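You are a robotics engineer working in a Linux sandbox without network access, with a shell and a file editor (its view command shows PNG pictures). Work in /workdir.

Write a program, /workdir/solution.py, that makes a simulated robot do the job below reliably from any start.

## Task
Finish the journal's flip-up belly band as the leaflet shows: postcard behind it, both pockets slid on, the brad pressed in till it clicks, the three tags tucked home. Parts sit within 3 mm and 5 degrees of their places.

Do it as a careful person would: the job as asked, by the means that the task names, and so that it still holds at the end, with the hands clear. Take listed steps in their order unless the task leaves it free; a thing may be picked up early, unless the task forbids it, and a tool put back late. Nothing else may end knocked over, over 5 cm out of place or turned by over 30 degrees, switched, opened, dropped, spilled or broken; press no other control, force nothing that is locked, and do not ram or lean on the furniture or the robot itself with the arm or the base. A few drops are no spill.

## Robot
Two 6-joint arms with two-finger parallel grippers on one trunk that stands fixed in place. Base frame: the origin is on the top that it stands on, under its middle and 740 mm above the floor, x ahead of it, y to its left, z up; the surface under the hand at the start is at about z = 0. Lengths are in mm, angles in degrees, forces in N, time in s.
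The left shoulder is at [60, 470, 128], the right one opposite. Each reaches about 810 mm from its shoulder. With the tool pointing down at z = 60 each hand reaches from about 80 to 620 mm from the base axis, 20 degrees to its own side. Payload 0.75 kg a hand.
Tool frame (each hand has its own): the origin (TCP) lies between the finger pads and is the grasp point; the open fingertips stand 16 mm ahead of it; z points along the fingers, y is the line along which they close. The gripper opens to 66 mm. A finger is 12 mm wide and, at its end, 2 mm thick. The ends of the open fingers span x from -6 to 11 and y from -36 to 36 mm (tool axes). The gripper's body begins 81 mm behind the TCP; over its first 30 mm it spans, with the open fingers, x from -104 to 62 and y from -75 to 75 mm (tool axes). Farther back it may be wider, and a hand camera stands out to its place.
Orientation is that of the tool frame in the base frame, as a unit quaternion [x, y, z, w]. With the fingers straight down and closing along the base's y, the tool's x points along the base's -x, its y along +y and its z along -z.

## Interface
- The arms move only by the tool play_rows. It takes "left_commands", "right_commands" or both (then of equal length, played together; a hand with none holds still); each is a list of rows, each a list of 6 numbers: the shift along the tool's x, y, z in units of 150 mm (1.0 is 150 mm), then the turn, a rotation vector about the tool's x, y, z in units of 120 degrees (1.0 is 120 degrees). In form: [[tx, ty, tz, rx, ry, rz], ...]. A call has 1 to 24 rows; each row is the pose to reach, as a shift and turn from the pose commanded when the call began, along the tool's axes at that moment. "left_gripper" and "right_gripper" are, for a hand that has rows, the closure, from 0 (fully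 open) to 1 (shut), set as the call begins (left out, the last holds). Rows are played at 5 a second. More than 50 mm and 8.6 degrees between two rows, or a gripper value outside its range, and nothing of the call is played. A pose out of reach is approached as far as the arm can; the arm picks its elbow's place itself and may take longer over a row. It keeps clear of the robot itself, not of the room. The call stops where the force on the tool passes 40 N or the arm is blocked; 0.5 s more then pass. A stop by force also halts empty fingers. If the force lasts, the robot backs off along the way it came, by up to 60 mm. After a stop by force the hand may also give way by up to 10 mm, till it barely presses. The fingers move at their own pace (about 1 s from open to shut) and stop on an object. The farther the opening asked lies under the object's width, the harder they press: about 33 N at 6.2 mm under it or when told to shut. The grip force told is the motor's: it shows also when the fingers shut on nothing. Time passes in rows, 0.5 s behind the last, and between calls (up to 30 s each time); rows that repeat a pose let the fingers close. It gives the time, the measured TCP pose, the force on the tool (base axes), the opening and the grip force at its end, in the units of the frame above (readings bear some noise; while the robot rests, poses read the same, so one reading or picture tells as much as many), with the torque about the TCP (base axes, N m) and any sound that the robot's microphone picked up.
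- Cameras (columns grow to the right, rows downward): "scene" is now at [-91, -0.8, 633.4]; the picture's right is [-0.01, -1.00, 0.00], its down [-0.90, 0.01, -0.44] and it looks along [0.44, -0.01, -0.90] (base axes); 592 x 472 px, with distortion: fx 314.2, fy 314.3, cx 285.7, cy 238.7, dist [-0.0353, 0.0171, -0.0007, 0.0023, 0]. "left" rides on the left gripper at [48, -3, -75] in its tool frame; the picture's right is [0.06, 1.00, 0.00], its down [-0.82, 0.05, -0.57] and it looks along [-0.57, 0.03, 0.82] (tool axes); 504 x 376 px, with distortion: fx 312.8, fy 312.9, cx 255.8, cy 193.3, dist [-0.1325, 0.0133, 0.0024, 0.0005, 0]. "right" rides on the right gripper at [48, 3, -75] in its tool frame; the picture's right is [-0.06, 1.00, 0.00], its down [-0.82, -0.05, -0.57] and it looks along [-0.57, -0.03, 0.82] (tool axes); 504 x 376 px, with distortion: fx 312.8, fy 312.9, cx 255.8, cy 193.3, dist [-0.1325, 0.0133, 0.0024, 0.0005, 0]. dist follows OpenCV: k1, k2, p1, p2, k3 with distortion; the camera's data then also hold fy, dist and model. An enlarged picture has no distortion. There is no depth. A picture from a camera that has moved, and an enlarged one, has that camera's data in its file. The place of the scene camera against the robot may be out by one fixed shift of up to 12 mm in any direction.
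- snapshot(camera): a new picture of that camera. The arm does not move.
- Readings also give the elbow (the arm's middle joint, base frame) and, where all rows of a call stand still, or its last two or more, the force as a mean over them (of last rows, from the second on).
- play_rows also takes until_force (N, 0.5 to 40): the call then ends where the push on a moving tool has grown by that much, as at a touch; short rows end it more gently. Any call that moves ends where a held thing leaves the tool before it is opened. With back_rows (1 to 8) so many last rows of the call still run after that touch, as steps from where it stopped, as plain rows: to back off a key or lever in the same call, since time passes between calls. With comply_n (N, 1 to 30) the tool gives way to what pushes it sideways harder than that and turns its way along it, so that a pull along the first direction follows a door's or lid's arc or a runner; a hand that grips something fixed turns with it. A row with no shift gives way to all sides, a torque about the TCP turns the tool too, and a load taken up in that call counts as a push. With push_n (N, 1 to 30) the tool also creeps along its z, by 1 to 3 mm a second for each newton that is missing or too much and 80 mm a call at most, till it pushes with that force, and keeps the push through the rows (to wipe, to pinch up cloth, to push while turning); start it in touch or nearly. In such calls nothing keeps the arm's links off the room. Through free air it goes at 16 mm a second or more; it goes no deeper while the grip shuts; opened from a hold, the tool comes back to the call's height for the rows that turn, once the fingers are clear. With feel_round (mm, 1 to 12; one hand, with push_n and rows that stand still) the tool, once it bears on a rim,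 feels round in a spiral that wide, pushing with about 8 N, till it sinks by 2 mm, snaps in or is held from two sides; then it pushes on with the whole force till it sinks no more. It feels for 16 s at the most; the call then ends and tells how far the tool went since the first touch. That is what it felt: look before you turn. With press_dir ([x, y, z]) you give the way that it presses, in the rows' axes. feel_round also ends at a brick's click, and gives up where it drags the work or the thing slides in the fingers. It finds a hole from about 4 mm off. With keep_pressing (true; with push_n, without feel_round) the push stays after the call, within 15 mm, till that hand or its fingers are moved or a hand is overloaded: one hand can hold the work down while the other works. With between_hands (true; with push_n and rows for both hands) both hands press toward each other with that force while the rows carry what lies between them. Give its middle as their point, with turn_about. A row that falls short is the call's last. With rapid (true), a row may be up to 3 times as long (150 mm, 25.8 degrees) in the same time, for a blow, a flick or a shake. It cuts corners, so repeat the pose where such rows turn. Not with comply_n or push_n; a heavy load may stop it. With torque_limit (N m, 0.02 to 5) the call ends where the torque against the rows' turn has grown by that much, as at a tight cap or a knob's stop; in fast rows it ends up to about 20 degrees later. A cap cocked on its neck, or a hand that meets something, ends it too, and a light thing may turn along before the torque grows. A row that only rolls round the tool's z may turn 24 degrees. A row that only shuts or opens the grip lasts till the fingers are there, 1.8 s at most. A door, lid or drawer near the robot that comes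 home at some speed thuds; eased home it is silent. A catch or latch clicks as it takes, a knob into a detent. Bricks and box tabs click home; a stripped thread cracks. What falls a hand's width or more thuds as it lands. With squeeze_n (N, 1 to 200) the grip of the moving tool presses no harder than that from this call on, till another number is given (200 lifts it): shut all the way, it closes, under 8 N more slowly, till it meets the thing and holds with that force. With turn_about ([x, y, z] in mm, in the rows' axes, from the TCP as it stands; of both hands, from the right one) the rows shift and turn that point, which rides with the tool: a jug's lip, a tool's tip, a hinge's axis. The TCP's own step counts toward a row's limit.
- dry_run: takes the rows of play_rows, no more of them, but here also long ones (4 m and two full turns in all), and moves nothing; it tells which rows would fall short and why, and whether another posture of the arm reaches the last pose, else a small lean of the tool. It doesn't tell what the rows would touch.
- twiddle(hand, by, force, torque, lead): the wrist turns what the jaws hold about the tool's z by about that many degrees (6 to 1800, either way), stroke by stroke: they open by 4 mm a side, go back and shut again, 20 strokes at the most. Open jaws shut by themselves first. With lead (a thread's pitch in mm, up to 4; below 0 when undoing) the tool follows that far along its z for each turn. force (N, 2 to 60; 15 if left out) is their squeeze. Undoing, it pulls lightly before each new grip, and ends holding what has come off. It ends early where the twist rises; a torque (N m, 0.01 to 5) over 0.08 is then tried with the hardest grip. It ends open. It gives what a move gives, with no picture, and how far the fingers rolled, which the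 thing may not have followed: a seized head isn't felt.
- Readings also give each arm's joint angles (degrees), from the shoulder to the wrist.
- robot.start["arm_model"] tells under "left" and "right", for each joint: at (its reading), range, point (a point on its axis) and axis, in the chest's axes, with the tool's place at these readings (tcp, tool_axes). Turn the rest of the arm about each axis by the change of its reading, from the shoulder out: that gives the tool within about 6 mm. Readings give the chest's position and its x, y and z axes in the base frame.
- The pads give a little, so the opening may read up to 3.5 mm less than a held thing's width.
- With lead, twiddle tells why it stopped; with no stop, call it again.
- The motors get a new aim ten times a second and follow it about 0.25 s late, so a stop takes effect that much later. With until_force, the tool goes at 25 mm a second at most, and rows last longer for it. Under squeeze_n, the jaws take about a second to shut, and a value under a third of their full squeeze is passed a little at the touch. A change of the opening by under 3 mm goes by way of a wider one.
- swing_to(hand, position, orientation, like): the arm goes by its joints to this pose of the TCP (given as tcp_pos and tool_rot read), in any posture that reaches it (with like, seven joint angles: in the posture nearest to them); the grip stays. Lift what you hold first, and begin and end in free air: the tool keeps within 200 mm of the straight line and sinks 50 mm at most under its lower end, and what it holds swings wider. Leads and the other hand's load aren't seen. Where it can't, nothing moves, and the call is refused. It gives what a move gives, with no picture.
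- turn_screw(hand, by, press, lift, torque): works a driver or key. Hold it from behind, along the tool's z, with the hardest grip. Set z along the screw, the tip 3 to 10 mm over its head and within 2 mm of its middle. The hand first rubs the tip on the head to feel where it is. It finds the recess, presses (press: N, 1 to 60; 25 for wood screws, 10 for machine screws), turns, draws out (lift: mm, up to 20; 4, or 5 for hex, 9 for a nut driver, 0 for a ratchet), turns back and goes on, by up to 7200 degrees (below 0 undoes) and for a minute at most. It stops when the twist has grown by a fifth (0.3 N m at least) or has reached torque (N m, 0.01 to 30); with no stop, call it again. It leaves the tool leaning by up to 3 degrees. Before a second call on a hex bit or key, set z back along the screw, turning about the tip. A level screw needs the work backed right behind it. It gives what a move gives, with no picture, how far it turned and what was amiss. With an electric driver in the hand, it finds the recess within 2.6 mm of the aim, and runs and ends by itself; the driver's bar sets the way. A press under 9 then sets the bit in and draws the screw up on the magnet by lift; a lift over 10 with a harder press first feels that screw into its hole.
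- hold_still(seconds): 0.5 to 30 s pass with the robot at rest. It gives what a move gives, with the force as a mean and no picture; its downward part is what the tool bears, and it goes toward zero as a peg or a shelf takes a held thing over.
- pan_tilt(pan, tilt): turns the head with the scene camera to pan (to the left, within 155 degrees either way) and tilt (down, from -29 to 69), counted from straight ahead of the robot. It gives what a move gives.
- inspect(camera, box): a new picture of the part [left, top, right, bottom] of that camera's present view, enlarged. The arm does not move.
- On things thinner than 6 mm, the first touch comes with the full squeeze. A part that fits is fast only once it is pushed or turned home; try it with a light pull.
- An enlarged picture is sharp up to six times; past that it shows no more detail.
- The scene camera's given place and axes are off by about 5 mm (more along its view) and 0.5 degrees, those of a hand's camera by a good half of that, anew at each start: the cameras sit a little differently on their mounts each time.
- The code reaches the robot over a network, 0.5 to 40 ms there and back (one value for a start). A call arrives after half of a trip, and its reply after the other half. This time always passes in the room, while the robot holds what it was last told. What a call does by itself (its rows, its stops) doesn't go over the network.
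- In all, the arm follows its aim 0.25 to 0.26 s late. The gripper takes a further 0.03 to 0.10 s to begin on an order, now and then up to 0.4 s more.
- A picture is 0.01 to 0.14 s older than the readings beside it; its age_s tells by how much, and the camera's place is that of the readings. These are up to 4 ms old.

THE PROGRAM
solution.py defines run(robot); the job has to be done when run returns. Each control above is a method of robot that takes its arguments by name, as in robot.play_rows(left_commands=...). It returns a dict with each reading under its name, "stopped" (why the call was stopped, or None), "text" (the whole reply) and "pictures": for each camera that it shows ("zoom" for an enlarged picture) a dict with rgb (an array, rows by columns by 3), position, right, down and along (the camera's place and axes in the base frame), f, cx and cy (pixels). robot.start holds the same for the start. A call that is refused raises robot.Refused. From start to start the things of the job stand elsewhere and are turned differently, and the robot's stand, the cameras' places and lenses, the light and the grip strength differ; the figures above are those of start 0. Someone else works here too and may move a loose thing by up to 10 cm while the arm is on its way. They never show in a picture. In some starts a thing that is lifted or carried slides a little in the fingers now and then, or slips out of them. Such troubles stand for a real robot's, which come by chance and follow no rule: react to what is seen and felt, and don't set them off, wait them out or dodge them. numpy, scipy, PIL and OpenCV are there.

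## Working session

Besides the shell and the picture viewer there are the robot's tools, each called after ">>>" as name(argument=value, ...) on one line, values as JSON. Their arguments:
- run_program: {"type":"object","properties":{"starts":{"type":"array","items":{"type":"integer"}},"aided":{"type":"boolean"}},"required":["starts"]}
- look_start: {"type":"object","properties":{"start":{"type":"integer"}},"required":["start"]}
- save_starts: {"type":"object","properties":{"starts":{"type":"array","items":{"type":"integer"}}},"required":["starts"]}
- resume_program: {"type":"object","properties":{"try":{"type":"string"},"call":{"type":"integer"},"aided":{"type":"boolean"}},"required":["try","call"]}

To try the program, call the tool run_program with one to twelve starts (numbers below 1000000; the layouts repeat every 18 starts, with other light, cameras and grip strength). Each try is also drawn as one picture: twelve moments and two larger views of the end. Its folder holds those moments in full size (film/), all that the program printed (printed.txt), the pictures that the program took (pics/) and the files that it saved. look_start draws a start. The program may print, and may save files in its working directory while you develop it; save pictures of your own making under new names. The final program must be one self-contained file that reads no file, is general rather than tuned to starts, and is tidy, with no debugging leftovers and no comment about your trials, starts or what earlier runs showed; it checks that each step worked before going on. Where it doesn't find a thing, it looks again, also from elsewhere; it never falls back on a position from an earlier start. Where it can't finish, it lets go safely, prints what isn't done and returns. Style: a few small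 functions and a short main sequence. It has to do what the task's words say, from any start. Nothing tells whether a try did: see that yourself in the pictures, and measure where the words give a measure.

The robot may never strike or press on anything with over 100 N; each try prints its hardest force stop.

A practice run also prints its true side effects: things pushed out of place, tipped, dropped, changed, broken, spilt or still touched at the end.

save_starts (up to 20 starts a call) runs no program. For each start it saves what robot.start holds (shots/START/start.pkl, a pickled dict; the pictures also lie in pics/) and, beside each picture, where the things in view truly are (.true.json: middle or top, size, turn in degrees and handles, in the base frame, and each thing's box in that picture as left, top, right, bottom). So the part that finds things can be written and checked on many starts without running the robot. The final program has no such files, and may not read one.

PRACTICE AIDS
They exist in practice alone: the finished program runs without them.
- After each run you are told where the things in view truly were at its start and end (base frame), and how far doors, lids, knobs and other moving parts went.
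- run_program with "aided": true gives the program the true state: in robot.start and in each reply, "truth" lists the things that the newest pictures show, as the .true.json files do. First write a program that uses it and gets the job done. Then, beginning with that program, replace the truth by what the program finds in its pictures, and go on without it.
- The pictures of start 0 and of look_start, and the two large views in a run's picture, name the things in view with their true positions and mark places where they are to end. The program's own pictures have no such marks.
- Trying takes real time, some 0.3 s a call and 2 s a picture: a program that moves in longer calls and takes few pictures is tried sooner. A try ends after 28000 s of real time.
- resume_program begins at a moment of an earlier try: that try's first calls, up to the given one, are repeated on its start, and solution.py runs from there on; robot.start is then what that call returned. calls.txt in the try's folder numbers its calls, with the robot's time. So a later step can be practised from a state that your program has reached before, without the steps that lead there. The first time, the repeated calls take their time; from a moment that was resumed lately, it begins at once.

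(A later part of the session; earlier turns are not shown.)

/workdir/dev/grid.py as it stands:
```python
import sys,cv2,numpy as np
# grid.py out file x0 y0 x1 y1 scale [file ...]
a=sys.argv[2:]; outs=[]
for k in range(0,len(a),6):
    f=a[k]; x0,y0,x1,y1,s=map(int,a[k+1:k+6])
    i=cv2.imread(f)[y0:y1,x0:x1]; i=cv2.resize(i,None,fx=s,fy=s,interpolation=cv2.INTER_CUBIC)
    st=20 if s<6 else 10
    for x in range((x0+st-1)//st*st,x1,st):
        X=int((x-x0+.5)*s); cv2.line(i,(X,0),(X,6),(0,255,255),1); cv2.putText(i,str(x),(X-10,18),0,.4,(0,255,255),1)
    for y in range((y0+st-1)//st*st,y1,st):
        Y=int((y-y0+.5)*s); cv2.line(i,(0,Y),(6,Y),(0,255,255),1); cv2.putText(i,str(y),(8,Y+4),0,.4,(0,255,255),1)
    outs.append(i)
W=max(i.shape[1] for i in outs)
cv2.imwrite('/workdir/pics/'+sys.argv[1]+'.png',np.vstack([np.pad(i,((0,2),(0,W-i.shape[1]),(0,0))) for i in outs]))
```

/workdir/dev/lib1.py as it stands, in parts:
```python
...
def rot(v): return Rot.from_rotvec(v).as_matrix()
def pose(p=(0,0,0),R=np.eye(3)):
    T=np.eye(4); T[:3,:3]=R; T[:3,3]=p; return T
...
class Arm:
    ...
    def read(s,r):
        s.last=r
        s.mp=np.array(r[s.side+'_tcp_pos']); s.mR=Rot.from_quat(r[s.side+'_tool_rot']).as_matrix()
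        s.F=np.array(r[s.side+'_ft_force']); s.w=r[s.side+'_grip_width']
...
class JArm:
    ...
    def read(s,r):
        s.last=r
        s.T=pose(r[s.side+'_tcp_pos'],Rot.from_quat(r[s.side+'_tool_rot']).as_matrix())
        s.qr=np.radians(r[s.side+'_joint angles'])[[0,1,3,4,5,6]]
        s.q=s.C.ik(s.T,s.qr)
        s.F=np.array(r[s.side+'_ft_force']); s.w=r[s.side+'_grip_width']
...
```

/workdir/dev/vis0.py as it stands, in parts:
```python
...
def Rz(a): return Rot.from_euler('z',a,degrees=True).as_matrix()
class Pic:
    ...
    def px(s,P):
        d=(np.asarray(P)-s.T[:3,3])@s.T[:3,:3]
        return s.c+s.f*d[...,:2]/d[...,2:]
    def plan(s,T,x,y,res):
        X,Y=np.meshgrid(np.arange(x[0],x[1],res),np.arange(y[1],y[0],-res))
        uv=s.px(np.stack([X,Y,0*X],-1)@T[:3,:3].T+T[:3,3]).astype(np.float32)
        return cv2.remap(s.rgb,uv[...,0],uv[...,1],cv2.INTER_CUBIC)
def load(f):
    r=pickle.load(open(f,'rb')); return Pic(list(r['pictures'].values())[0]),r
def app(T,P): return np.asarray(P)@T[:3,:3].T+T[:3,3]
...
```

View /workdir/pics/a.png

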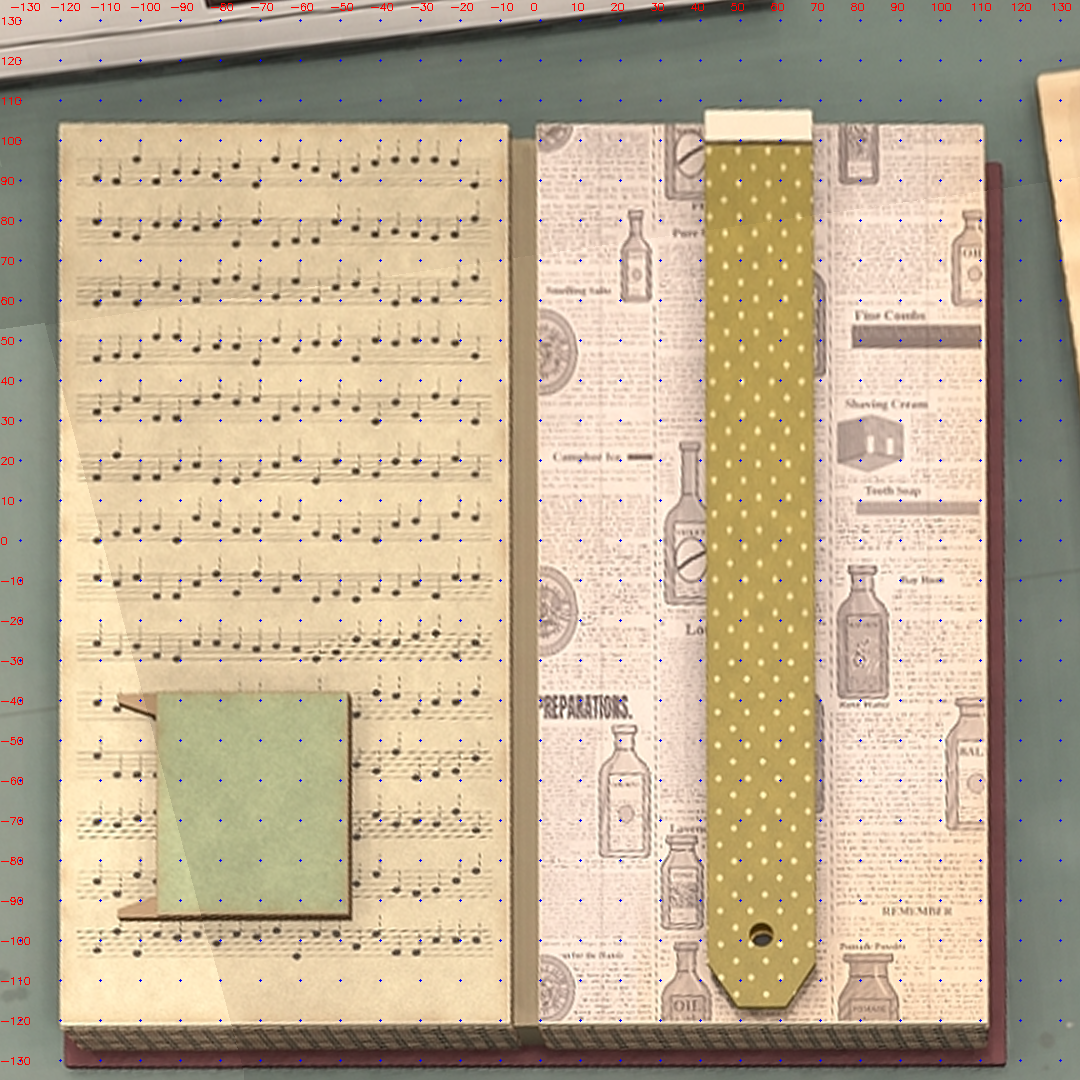

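```bash
cd /workdir/dev; cat >> vis0.py <<'E'
from scipy.optimize import least_squares
def P6(x): return pose(x[:3],rot(x[3:6]))
def pnp(pic,obj,uv):
    K=np.array([[pic.f,0,pic.c[0]],[0,pic.f,pic.c[1]],[0,0,1]])
    ok,r,t=cv2.solvePnP(np.array(obj,float),np.array(uv,float),K,None,flags=cv2.SOLVEPNP_SQPNP)
    return pic.T@pose(t.ravel(),rot(r.ravel()))
def pieces(segs,n):
    segs=np.array(segs,float); t=np.linspace(.06,.94,n+1)
    P=segs[:,:1]+t[None,:,None]*(segs[:,1:]-segs[:,:1])
    return P[:,:-1].reshape(-1,3),P[:,1:].reshape(-1,3)
def measure(pic,A,B,r):
    a,b=pic.px(A),pic.px(B); t=b-a; n=np.c_[-t[:,1],t[:,0]]/np.linalg.norm(t,axis=1)[:,None]
    k=np.arange(-r-1,r+1.01,.25); s=np.linspace(0,1,15)
    uv=(a[:,None,None]+s[None,:,None,None]*t[:,None,None]+k[None,None,:,None]*n[:,None,None]).astype(np.float32)
    I=cv2.remap(pic.rgb.astype(np.float32),uv[...,0].reshape(-1,len(k)),uv[...,1].reshape(-1,len(k)),cv2.INTER_CUBIC,borderValue=(np.nan,)*3).reshape(len(a),15,len(k),3)
    I=np.median(I,1); g=np.linalg.norm(I[:,6:]-I[:,:-6],axis=2); k=k[3:-3]
    ok=np.isfinite(g).all(1); g=np.nan_to_num(g)
    i=np.clip(g.argmax(1),1,len(k)-2); j=np.arange(len(a))
    d=k[i]+.25*np.clip(.5*(g[j,i-1]-g[j,i+1])/(g[j,i-1]-2*g[j,i]+g[j,i+1]-1e-6),-1,1)
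    ok&=g[j,i]>10
    return n,((a+b)/2*n).sum(1)+d,ok
def calib(views,model,par,free,radii=(6,3,2,1.5),npc=6,out=None):
    # views: list of [pic,T,edge names]
    for r in radii:
        ms=[]
        for p,T,names in views:
            m=model(par); A,B=pieces([m[k] for k in names],npc); ms.append(measure(p,app(T,A),app(T,B),r))
        def res(x,flat=True):
            q=dict(par); q.update(zip(free,x)); m=model(q); o=[]
            for i,((p,T,names),(n,c,ok)) in enumerate(zip(views,ms)):
                A,B=pieces([m[k] for k in names],npc)
                o.append(((p.px(app(T@P6(x[len(free)+6*i:]),(A+B)/2))*n).sum(1)-c)*ok)
            return np.concatenate(o+[(x[:len(free)]-[par[k] for k in free])*.05]) if flat else o
        x=least_squares(res,np.r_[[par[k] for k in free],np.zeros(6*len(views))],loss='soft_l1',f_scale=.3,x_scale='jac').x
        o=res(x,False); par.update(zip(free,x))
        for i,v in enumerate(views): v[1]=v[1]@P6(x[len(free)+6*i:])
    print({k:round(float(par[k]),2) for k in free})
    for v,e in zip(views,o): print(' '.join(f'{k}:{np.median(z):.1f}' for k,z in zip(v[2],e.reshape(-1,npc))))
    if out:
        ims=[]
        for p,T,names in views:
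            i=cv2.resize(p.rgb[:,:,::-1],None,fx=1.8,fy=1.8,interpolation=cv2.INTER_CUBIC); m=model(par)
            for k in names:
                for u in p.px(app(T,np.linspace(*np.array(m[k],float),12))): cv2.circle(i,tuple(np.round((u+.5)*1.8-.5).astype(int).tolist()),1,(0,0,255),-1)
            ims.append(i[:676,:907])
        while len(ims)%2: ims.append(ims[0]*0)
        cv2.imwrite(f'../pics/{out}.png',np.vstack([np.hstack(ims[i:i+2]) for i in range(0,len(ims),2)]))
E
cat > c1.py <<'E'
from vis0 import *
D='../runs/010_start1/'
def model(q):
    g=type('o',(),q); W,Lx=28,29; m={}
    H=g.H
    m['cf']=[(g.cx,-W,H),(-Lx,-W,H)]; m['cb']=[(g.cx,W,H),(-Lx,W,H)]; m['cl']=[(-Lx,-W,H),(-Lx,W,H)]; m['cr']=[(g.cx,-W,H),(g.cx,W,H)]
    m['bf']=[(Lx,-W,0),(-Lx,-W,0)]; m['br']=[(Lx,-W,0),(Lx,W,0)]
    m['vfr']=[(Lx,-W,0),(Lx,-W,g.z4)]; m['vfl']=[(-Lx,-W,0),(-Lx,-W,H)]; m['vbr']=[(Lx,W,0),(Lx,W,g.z4)]
    m['ch0']=[(-g.cw,-W,g.z1),(g.cw,-W,g.z1)]; m['ch1']=[(-g.cw,-W,g.z2),(g.cw,-W,g.z2)]
    m['chl']=[(-g.cw,-W,g.z1),(-g.cw,-W,g.z2)];m['chr']=[(g.cw,-W,g.z1),(g.cw,-W,g.z2)]
    m['lip']=[(Lx,-24,g.z3),(Lx,24,g.z3)]; m['wf']=[(Lx,-W,g.z4),(g.cx,-W,g.z4)]; m['wr']=[(Lx,-W,g.z4),(g.cx,-W,g.z4)]
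    m['wb']=[(Lx,W,g.z4),(g.cx,W,g.z4)]
    m['fi']=[(Lx,-g.w0,g.z4),(g.cx,-g.w1,g.z4)]; m['bi']=[(Lx,g.w0,g.z4),(g.cx,g.w1,g.z4)]
    m['fj']=[(Lx,-g.w0,g.z3),(g.cx,-g.w1,g.z3)]; m['bj']=[(Lx,g.w0,g.z3),(g.cx,g.w1,g.z3)]
    return m
par=dict(H=9.8,cx=19,z1=1.3,z2=4.3,z3=5.5,z4=8.5,cw=17,w0=26,w1=22.5)
a,_=load(D+'paz0.pkl'); b,_=load(D+'pbz0.pkl')
Ta=pnp(a,[(29,-28,0),(-29,-28,0),(19,-28,9.8),(-29,-28,9.8),(19,28,9.8),(-29,28,9.8)],[(27.5,74.5),(361,52),(86,123),(366,104),(123,220),(342,204)])
Tb=pnp(b,[(29,28,0),(29,-28,0),(19,28,9.8),(19,-28,9.8),(-29,28,9.8),(-29,-28,9.8)],[(40,134.5),(369,96),(58,208.5),(375.5,176),(129,288),(384,265)])
V=[[a,Ta,'cf cb cl bf vfr vfl ch0 ch1 chl chr wf'.split()],[b,Tb,'cf cb cl cr br vfr vbr lip wb wf fi bi fj bj'.split()]]
calib(V,model,par,list(par),radii=(3,2,1.5,1.5),out='a')
for p,T,_ in V: print(T[:3,3],Rot.from_matrix(T[:3,:3]@Rz(90)).as_rotvec(degrees=True))
E
python3 c1.py;  cd ../runs/010_start1; python3 ../../dev/grid.py b taz0.png 150 80 370 220 5 ksz0.png 0 20 440 180 3 gaz0.png 90 140 490 340 3
```

```text
{'H': 9.81, 'cx': 18.98, 'z1': 1.36, 'z2': 4.38, 'z3': 5.67, 'z4': 8.41, 'cw': 17.01, 'w0': 26.04, 'w1': 22.53}
cf:-0.0 cb:-0.0 cl:0.0 bf:0.2 vfr:-0.0 vfl:-0.1 ch0:0.0 ch1:0.0 chl:-0.0 chr:-0.0 wf:-0.1
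cf:-0.2 cb:0.1 cl:0.0 cr:0.0 br:0.1 vfr:-0.2 vbr:0.1 lip:-0.2 wb:-0.5 wf:0.2 fi:-0.1 bi:0.3 fj:0.1 bj:-0.2
[ 240.32 -154.03    3.85] [-0.89  2.85 -0.75]
[ 257.04 -150.06   17.63] [ 1.3  -0.25 -1.2 ]
```

View /workdir/pics/b.png

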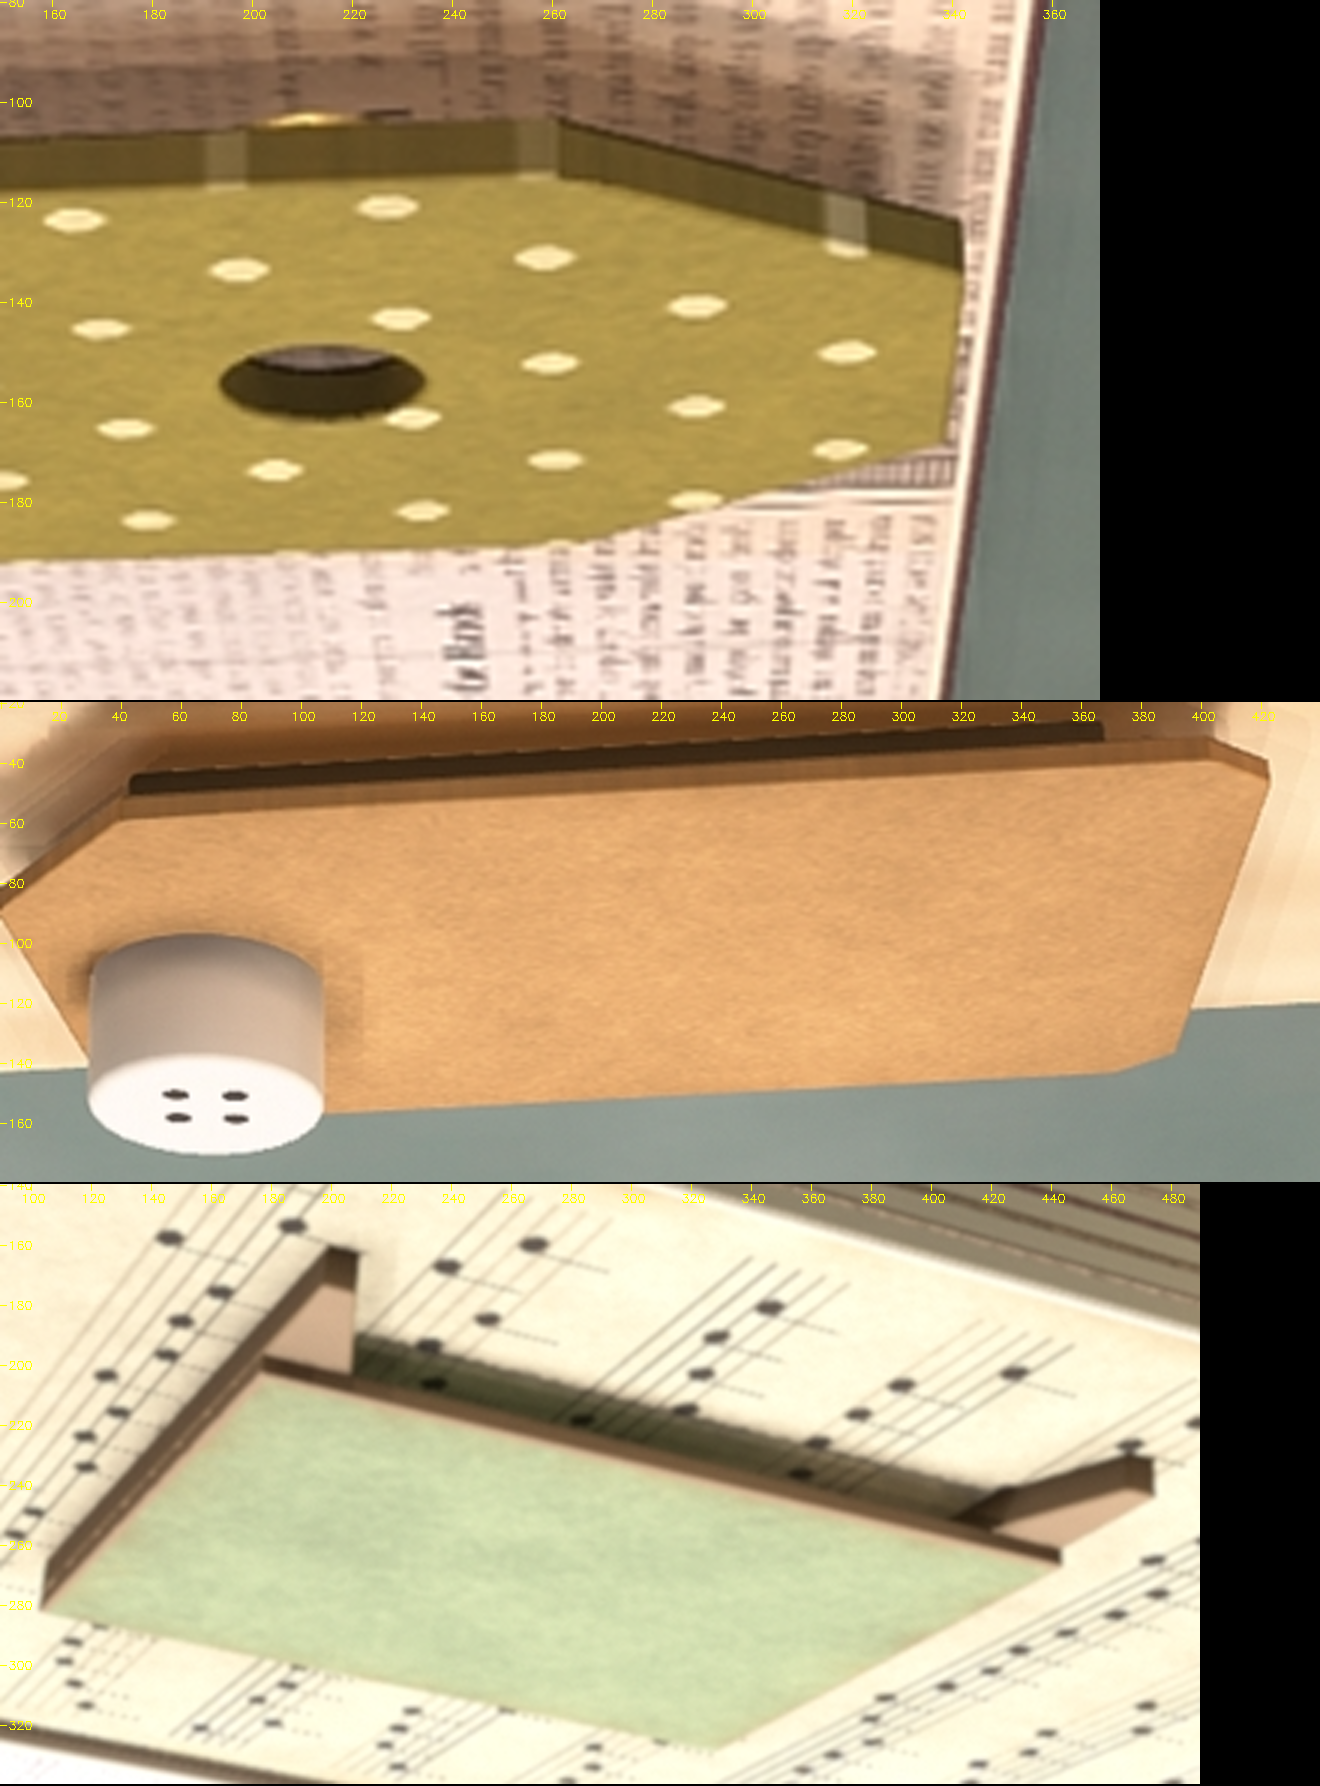

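```bash
cd /workdir/dev; cat >> vis0.py <<'E'
def calib2(pics,Ts,model,par,free,radii,out=None,plen=5,show=None):
    # pics: list of (pic,index into Ts, names or None); radii in mm; all edges used, in view and off the fingers
    def pcs(m,names,cnt=None):
        A=[];B=[];N=[];C=[]
        for j,k in enumerate(names):
            s=np.array(m[k],float); n=cnt[j] if cnt else max(1,int(np.linalg.norm(s[1]-s[0])/plen)); a,b=pieces([s],n); A.append(a);B.append(b);N+=[k]*n;C.append(n)
        return np.vstack(A),np.vstack(B),np.array(N),C
    for r in radii:
        ms=[]
        for p,i,names in pics:
            A,B,N,C=pcs(model(par),names); a=app(Ts[i],A); b=app(Ts[i],B)
            dist=np.median(np.linalg.norm(a-p.T[:3,3],axis=1))
            n,c,ok=measure(p,a,b,max(1.5,r*p.f/dist))
            dark=cv2.dilate(cv2.erode((p.rgb.max(2)<62).astype(np.uint8),np.ones((9,9))),np.ones((19,19)))
            for e in (a,b):
                u=p.px(e).round().astype(int); ins=(u>=0).all(1)&(u<p.rgb.shape[1::-1]).all(1)&((e-p.T[:3,3])@p.T[:3,2]>0); ok&=ins
                ok[ins]&=dark[u[ins,1],u[ins,0]]==0
            ms.append((n,np.nan_to_num(c),ok,C,N))
        def res(x,flat=True):
            q=dict(par); q.update(zip(free,x)); m=model(q); o=[]
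            for (p,i,names),(n,c,ok,C,N) in zip(pics,ms):
                A,B,_,_=pcs(m,names,C)
                o.append(((p.px(app(Ts[i]@P6(x[len(free)+6*i:]),(A+B)/2))*n).sum(1)-c)[ok])
            return np.concatenate(o+[(x[:len(free)]-[par[k] for k in free])*.1]) if flat else o
        x=least_squares(res,np.r_[[par[k] for k in free],np.zeros(6*len(Ts))],loss='cauchy',f_scale=max(.4,r),x_scale='jac',max_nfev=25).x
        o=res(x,False); par.update(zip(free,x))
        for i in range(len(Ts)): Ts[i]=Ts[i]@P6(x[len(free)+6*i:])
    print({k:round(float(par[k]),2) for k in free})
    for (p,i,names),e,mm in zip(pics,o,ms):
        N=mm[4][mm[2]]; print(i,' '.join(f'{k}:{np.median(e[N==k]):.1f}' for k in names if (N==k).any()))
    if out:
        ims=[]
        for j,(p,i,names) in enumerate(pics):
            if show and j not in show: continue
            im=np.ascontiguousarray(p.rgb[:,:,::-1]); m=model(par)
            for k in names:
                for u in p.px(app(Ts[i],np.linspace(*np.array(m[k],float),30))): cv2.circle(im,tuple(np.clip(np.round(u),-9999,9999).astype(int).tolist()),1,(0,0,255),-1)
            ims.append(cv2.resize(im,(504,376)))
        while len(ims)%3: ims.append(ims[0]*0)
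        cv2.imwrite(f'../pics/{out}.png',np.vstack([np.hstack(ims[i:i+3]) for i in range(0,len(ims),3)]))
E
cat > c2.py <<'E'
from vis0 import *
D='../runs/010_start1/'
def model(q):
    g=type('o',(),q); m={}; Z=g.Z
    m['cF']=[(-122,-118,g.cz),(122,-118,g.cz)]; m['cR']=[(122,-118,g.cz),(122,100,g.cz)]; m['cF0']=[(-122,-118,0),(122,-118,0)]; m['cR0']=[(122,-118,0),(122,118,0)]
    for s,n in((1,'r'),(-1,'l')):
        m[n+'F']=[(s*g.u0,-g.V,Z),(s*g.u1,-g.V,Z)]; m[n+'B']=[(s*g.u0,g.V,Z),(s*(g.u1 if s<0 else 44),g.V,Z)]
        m[n+'O']=[(s*g.u1,-g.V,Z),(s*g.u1,g.V,Z)]; m[n+'I']=[(s*g.u0,-g.V,Z),(s*g.u0,g.V,Z)]
        for t,z in(('t',g.bz),('b',g.bz-g.bt)):
            m['b'+n+t]=[(g.bu+s*g.bw,g.bv+g.bc,z),(g.bu+s*g.bw,100,z)]
            m['c'+n+t]=[(g.bu+s*g.bw,g.bv+g.bc,z),(g.bu+s*g.be,g.bv,z)]
    m['rB2']=[(78,g.V,Z),(g.u1,g.V,Z)]
    m['et']=[(g.bu-g.be,g.bv,g.bz),(g.bu+g.be,g.bv,g.bz)]
    for i in range(8):
        m[f'h{i}']=[(g.bu+g.hr*np.cos(a),g.hv+g.hr*np.sin(a),g.bz) for a in (np.pi/4*i-.2,np.pi/4*i+.2)]
    c=[(g.gu,g.gv-28,g.gz),(g.gu+48,g.gv-28,g.gz),(g.gu+48,g.gv+28,g.gz),(g.gu,g.gv+28,g.gz)]
    for i in range(4): m[f'g{i}']=[c[i],c[(i+1)%4]]
    m['gb1']=[c[1][:2]+(Z,),c[2][:2]+(Z,)]; m['gb0']=[c[0][:2]+(Z,),c[1][:2]+(Z,)]
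    return m
par=dict(Z=24,cz=3,u0=3.5,u1=117,V=114,bu=60,bw=13.3,bv=-111,bc=12,be=6,bz=29,bt=1.8,hr=3.2,hv=-93,gu=-91.5,gv=-60,gz=28.1)
L=lambda n:load(D+n+'.pkl')[0]
J=pose([256,48,0],Rz(-98))
pg='rF lF rB lB rB2 rO lO rI lI'.split(); bd='brt blt crt clt et'.split(); ho=[f'h{i}' for i in range(8)]; gr='g0 g1 g2 g3'.split()
Ts=[J@pose([-4.5,-7,0])]
pics=[(L(f's{i}'),0,pg+'cF cR'.split()+bd+gr) for i in range(4)]
calib2(pics,Ts,model,par,'Z u0 u1 V bu bw bv bc be gu gv'.split(),(1.5,1,.7,.5))
print(Ts[0][:3,3])
ta=L('taz0')
Ts.append(pnp(ta,[(73.3,-99,29),(66,-111,29),(54,-111,29),(46.7,-99,29),(60,-93,29),(73.3,-99,27.2),(-43.5,-88,28.1),(-43.5,-32,28.1),(-117,-114,24)],[(261,114),(342.5,133.5),(339,167),(258,188.5),(214,156),(261,103.5),(218,320),(-10,322),(317,365)]))
pics+=[(ta,1,'rF lF lO rI brt blt brb crt crb clt g1 gb1'.split()+ho),(L('ta'),1,'rF lF lO rO brt blt cR0'.split())]
calib2(pics,Ts,model,par,[],(1,.6),out='a',show=[0,4,5])
calib2(pics,Ts,model,par,[k for k in par if k not in('cz',)],(.6,.4,.3,.3),out='a',show=[0,4,5])
E
python3 c2.py
```

```text
{'Z': 23.75, 'u0': 3.58, 'u1': 116.41, 'V': 113.77, 'bu': 59.85, 'bw': 13.71, 'bv': -111.26, 'bc': 11.52, 'be': 5.91, 'gu': -90.27, 'gv': -59.75}
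0 rF:0.2 lF:-0.2 rO:-0.1 lO:-0.1 rI:-0.1 lI:-0.0 cF:0.1 cR:-0.0 brt:-0.1 blt:-0.1 crt:-0.2 clt:-0.1 et:0.1 g0:0.1 g1:-0.1 g2:-0.1 g3:-1.2
0 rB:-0.2 lB:0.1 rB2:-0.1 rO:0.1 lO:-0.1 rI:0.0 lI:0.1 cR:0.1 brt:0.2 blt:0.1 g0:-0.0 g1:-0.1 g2:-0.0 g3:-0.8
0 rF:-0.2 lF:0.1 lO:-0.2 rI:-0.2 lI:-0.2 cF:-0.2 brt:-0.3 blt:-0.3 crt:0.2 clt:0.1 et:-0.1 g0:-0.2 g1:-0.3 g2:0.1 g3:-1.7
0 rB:0.2 lB:-0.2 lO:0.1 rI:0.1 lI:0.2 brt:0.2 blt:0.2 g0:-1.4 g1:0.1 g2:-0.6 g3:-1.9
[250.2   53.85  -3.28]
{}
0 rF:0.1 lF:-0.2 rO:-0.1 lO:-0.1 rI:-0.1 lI:-0.0 cF:0.2 cR:-0.0 brt:-0.1 blt:-0.1 crt:-0.2 clt:-0.1 et:0.1 g0:0.0 g1:-0.2 g2:-0.0 g3:-1.2
0 rB:-0.1 lB:0.2 rB2:-0.1 rO:0.1 lO:-0.1 rI:0.0 lI:0.1 cR:0.2 brt:0.2 blt:0.1 g0:-0.0 g1:-0.1 g2:0.0 g3:-1.2
0 rF:-0.2 lF:0.2 lO:-0.2 rI:-0.2 lI:-0.2 cF:-0.2 brt:-0.3 blt:-0.3 crt:0.2 clt:0.1 et:-0.1 g0:-0.3 g1:-0.3 g2:0.2 g3:-1.7
0 rB:0.2 lB:-0.2 lO:0.1 rI:0.1 lI:0.2 brt:0.2 blt:0.2 g0:0.7 g1:0.0 g2:-0.5 g3:-1.8
1 rF:-0.1 lF:0.0 lO:0.3 rI:-2.1 brt:-0.0 blt:2.4 brb:0.7 crt:1.9 crb:1.1 clt:-3.3 g1:-0.7 gb1:0.8 h0:1.9 h1:2.8 h2:2.3 h5:-1.9 h6:-1.1 h7:1.4
1 rF:0.3 lF:-0.3 lO:-0.3 rO:-0.1 brt:-0.5 blt:0.0 cR0:-0.1
{'Z': 23.51, 'u0': 3.58, 'u1': 116.44, 'V': 113.68, 'bu': 59.9, 'bw': 13.7, 'bv': -111.42, 'bc': 11.19, 'be': 6.07, 'bz': 29.52, 'bt': 1.73, 'hr': 3.12, 'hv': -92.91, 'gu': -90.25, 'gv': -59.7, 'gz': 27.99}
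0 rF:0.2 lF:-0.2 rO:-0.1 lO:-0.1 rI:-0.1 lI:-0.0 cF:0.1 cR:-0.0 brt:-0.0 blt:-0.1 crt:-0.5 clt:0.2 et:0.1 g0:0.0 g1:-0.1 g2:0.0 g3:-1.3
0 rB:-0.1 lB:0.1 rB2:-0.1 rO:0.1 lO:-0.1 rI:0.0 lI:0.1 cR:0.2 brt:0.2 blt:0.1 g0:-0.0 g1:-0.0 g2:0.1 g3:-1.3
0 rF:-0.2 lF:0.1 lO:-0.1 rI:-0.2 lI:-0.2 cF:-0.2 brt:-0.3 blt:-0.3 crt:-0.1 clt:0.5 et:-0.1 g0:-0.3 g1:-0.3 g2:0.3 g3:-1.7
0 rB:0.2 lB:-0.2 lO:0.1 rI:0.1 lI:0.2 brt:0.1 blt:0.2 g0:0.7 g1:0.0 g2:-0.5 g3:-1.7
1 rF:-0.1 lF:0.0 lO:0.0 rI:0.1 brt:-0.0 blt:1.8 brb:0.1 crt:0.5 crb:0.2 clt:-1.7 g1:0.0 gb1:1.8 h0:1.6 h1:1.6 h2:-0.1 h6:-0.1 h7:1.9
1 rF:0.3 lF:-0.3 lO:-0.4 rO:-1.1 brt:-0.4 blt:-0.1 cR0:0.1
```

View /workdir/pics/a.png

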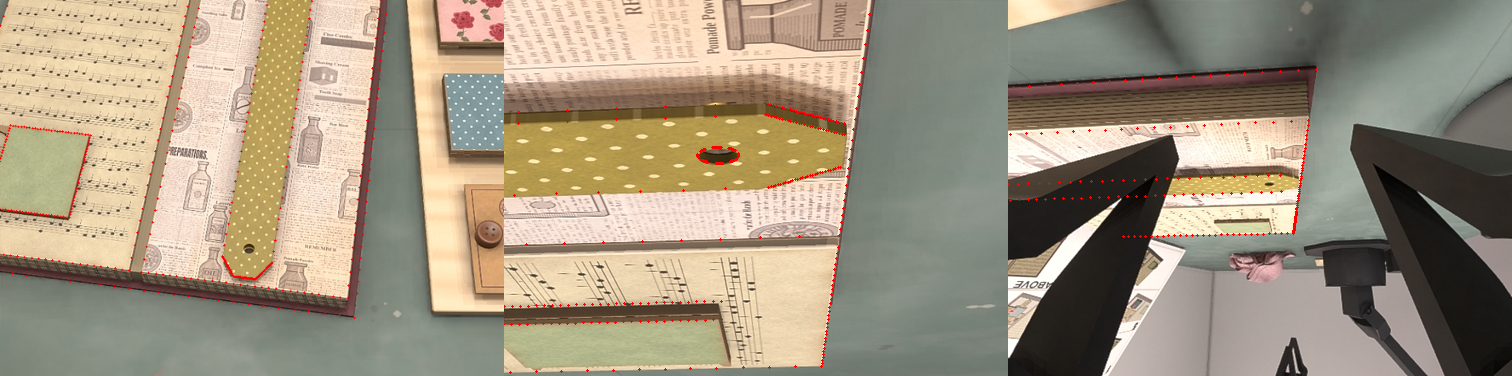

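```bash
cd /workdir/dev; cat > c3.py <<'E'
exec(open('c2.py').read().split("par=dict")[0])
par=dict(Z=24,cz=3,u0=3.6,u1=116.7,V=114,bu=60,bw=13.8,bv=-111.7,bc=11.5,be=6,bz=29.5,bt=1.8,hr=3.2,hv=-93,gu=-90.3,gv=-60,gz=28.2)
L=lambda n:load(D+n+'.pkl')[0]
J=pose([256,48,0],Rz(-98))
pg='rF lF rB lB rB2 rO lO rI lI'.split(); bd='brt blt crt clt et'.split(); ho=[f'h{i}' for i in range(8)]; gr='g0 g1 g2'.split()
Ts=[pose([250.2,53.85,-3.28],Rz(-98))]
pics=[(L(f's{i}'),0,pg+bd+gr) for i in range(4)]
calib2(pics,Ts,model,par,'u0 u1 bu bw bv bc be gu gv'.split(),(1.5,1,.7,.5))
res=.25
maps=[p.plan(Ts[0]@pose([0,0,24]),(-120,120),(-120,120),res) for p,_,_ in pics]
M=maps[0].copy()
for o in maps[1:]:
    m=(cv2.erode((M.sum(2)>0).astype(np.uint8),np.ones((9,9)))==0); M[m]=o[m]
cv2.imwrite('map.png',M[:,:,::-1])
sift=cv2.SIFT_create(contrastThreshold=.02)
mask=np.full(M.shape[:2],255,np.uint8); mask[:,int(163/res):int(197/res)]=0; mask[int(148/res):int(212/res),int(16/res):int(82/res)]=0
k0,d0=sift.detectAndCompute(cv2.cvtColor(M,cv2.COLOR_RGB2GRAY),mask)
def loc(p):
    Tp=J@pose([0,0,24]); I=p.plan(Tp,(-150,150),(-150,150),res)
    k,d=sift.detectAndCompute(cv2.GaussianBlur(cv2.cvtColor(I,cv2.COLOR_RGB2GRAY),(0,0),1),None)
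    mm=[a for a,b in cv2.BFMatcher().knnMatch(d,d0,2) if a.distance<.8*b.distance]
    uv=p.px(app(Tp,[(k[a.queryIdx].pt[0]*res-150,150-k[a.queryIdx].pt[1]*res,0) for a in mm]))
    ob=np.array([(k0[a.trainIdx].pt[0]*res-120,120-k0[a.trainIdx].pt[1]*res,24) for a in mm])
    H,inl=cv2.findHomography(ob[:,:2],uv,cv2.RANSAC,2); inl=inl.ravel()>0
    print(len(mm),inl.sum()); return pnp(p,ob[inl],uv[inl])
for n,nz,e in [('tt','ttz0',pg+bd+ho),('ht','htz0',pg+bd),('ha','haz0',pg+bd+['brb']),('gt','gtz0',pg+gr+['g3']),('ga','gaz0',pg+gr+['g3'])]:
    try: Ts.append(loc(L(nz)))
    except Exception as x: print(n,'fail'); continue
    i=len(Ts)-1; pics+=[(L(nz),i,e),(L(n),i,pg+['brt','blt'])]
ta=L('taz0')
Ts.append(pnp(ta,[(73.8,-100,29.5),(66,-111.7,29.5),(54,-111.7,29.5),(60,-93,29.5),(73.8,-100,27.7),(-42.3,-88,28.1),(-116.7,-114,24)],[(261,114),(342.5,133.5),(339,167),(214,156),(261,103.5),(226,326),(317,365)])); i=len(Ts)-1
pics+=[(ta,i,'rF lF lO rI brt blt brb crt crb clt g1 gb1'.split()+ho),(L('ta'),i,'rF lF lO rO brt blt'.split())]
calib2(pics,Ts,model,par,[],(1.5,1))
calib2(pics,Ts,model,par,[k for k in par if k not in('cz','Z','V')],(1,.7,.5,.4,.3,.3),out='a',show=range(4,40,2))
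for T in Ts: print(T[:3,3],Rot.from_matrix(T[:3,:3]@Rz(98)).as_rotvec(degrees=True))
E
python3 c3.py | tail -n 26
```

```text
6 rF:-0.2 lF:0.0 lO:6.4 rI:-1.0 brt:2.1 blt:3.7 brb:-1.6 crt:-0.7 crb:-1.0 clt:-3.9 g1:-1.7 gb1:3.1 h2:0.2 h5:1.2 h6:3.3 h7:0.5
6 rF:0.3 lF:-0.3 lO:0.5 rO:0.2 brt:-1.2 blt:-0.5
{'u0': 3.55, 'u1': 116.5, 'bu': 59.93, 'bw': 13.68, 'bv': -111.9, 'bc': 11.24, 'be': 5.71, 'bz': 30.36, 'bt': 1.54, 'hr': 3.12, 'hv': -91.0, 'gu': -90.31, 'gv': -59.72, 'gz': 27.99}
0 rF:0.1 lF:-0.2 rO:-0.1 lO:-0.0 rI:-0.1 lI:0.0 brt:-0.1 blt:-0.0 crt:-0.1 clt:-0.1 et:0.1 g0:-0.1 g1:-0.0 g2:-0.1
0 rB:-0.2 lB:0.2 rB2:-0.2 rO:0.1 lO:0.0 rI:-0.0 lI:0.1 brt:0.1 blt:0.1 g0:-0.2 g1:0.0 g2:-0.1
0 rF:-0.2 lF:0.1 lO:-0.2 rI:-0.2 lI:-0.2 brt:-0.4 blt:-0.3 crt:0.2 clt:0.1 et:-0.1 g0:-0.4 g1:-0.2 g2:0.1
0 rB:0.1 lB:-0.1 lO:0.1 rI:0.1 lI:0.2 brt:0.1 blt:0.2 g0:0.6 g1:0.2 g2:-0.6
1 rI:0.1 lI:0.4 brt:0.1 blt:0.2
1 rF:0.1 lF:0.2 rB2:0.1 rO:0.0 rI:0.0 lI:-0.1 brt:-0.2 blt:-0.2
2 rB:0.1 lB:-0.0 rB2:0.5 rI:0.1 lI:0.0 brt:0.2 blt:0.1
2 rB:-0.3 lB:0.5 rB2:-0.1 rO:-0.0 rI:-0.1 lI:-0.3 brt:-0.3 blt:-0.5
3 rB:-0.0 lB:-0.0 lO:0.2 rI:0.1 lI:-0.2 brt:1.9 blt:0.2 brb:0.0
3 rB:-0.1 lB:0.1 rB2:-0.0 rO:-0.1 lO:-0.4 rI:-0.4 lI:-1.1 brt:-0.2 blt:-0.6
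4 lF:0.2 rO:0.3 lO:0.2 rI:-0.1 lI:1.6 g0:0.8 g3:0.4
4 rF:-0.0 lF:-0.6 rB:0.9 lB:-0.1 rB2:-0.3 rO:0.2 lO:-0.2 rI:0.8 lI:0.2 brt:-0.1 blt:-1.0
5 lF:-0.8 lO:-1.3 rI:1.2 lI:-0.4 g0:-0.2 g1:0.1 g2:-0.2 g3:0.0
5 rF:-0.1 lF:0.6 rB:0.3 rB2:0.4 rO:-0.3 lO:0.4 rI:0.4 lI:-1.6 brt:-1.8 blt:0.4
6 rF:-0.1 lF:0.0 lO:0.2 rI:1.4 blt:0.7 brb:-0.0 crt:-1.7 crb:0.1 clt:-2.2 g1:-0.0 gb1:1.6 h2:-0.0 h5:0.2 h6:-0.1
6 rF:0.3 lF:-0.3 lO:-0.5 rO:0.1 brt:-0.3 blt:-0.2
[250.46  53.88  -4.  ] [0.5  0.57 0.24]
[243.68  51.52  -0.56] [1.76 3.27 0.75]
[244.09  48.61   2.87] [2.08 3.06 1.35]
[259.99  42.08   1.41] [ 0.99  0.52 -0.56]
[ 258.78  103.03 -116.85] [ 51.81 -16.27 -14.48]
[245.33  40.58  -0.84] [ 1.06 -2.29 -3.26]
[262.81  61.59  -4.33] [ 0.92 -2.63 -0.78]
```

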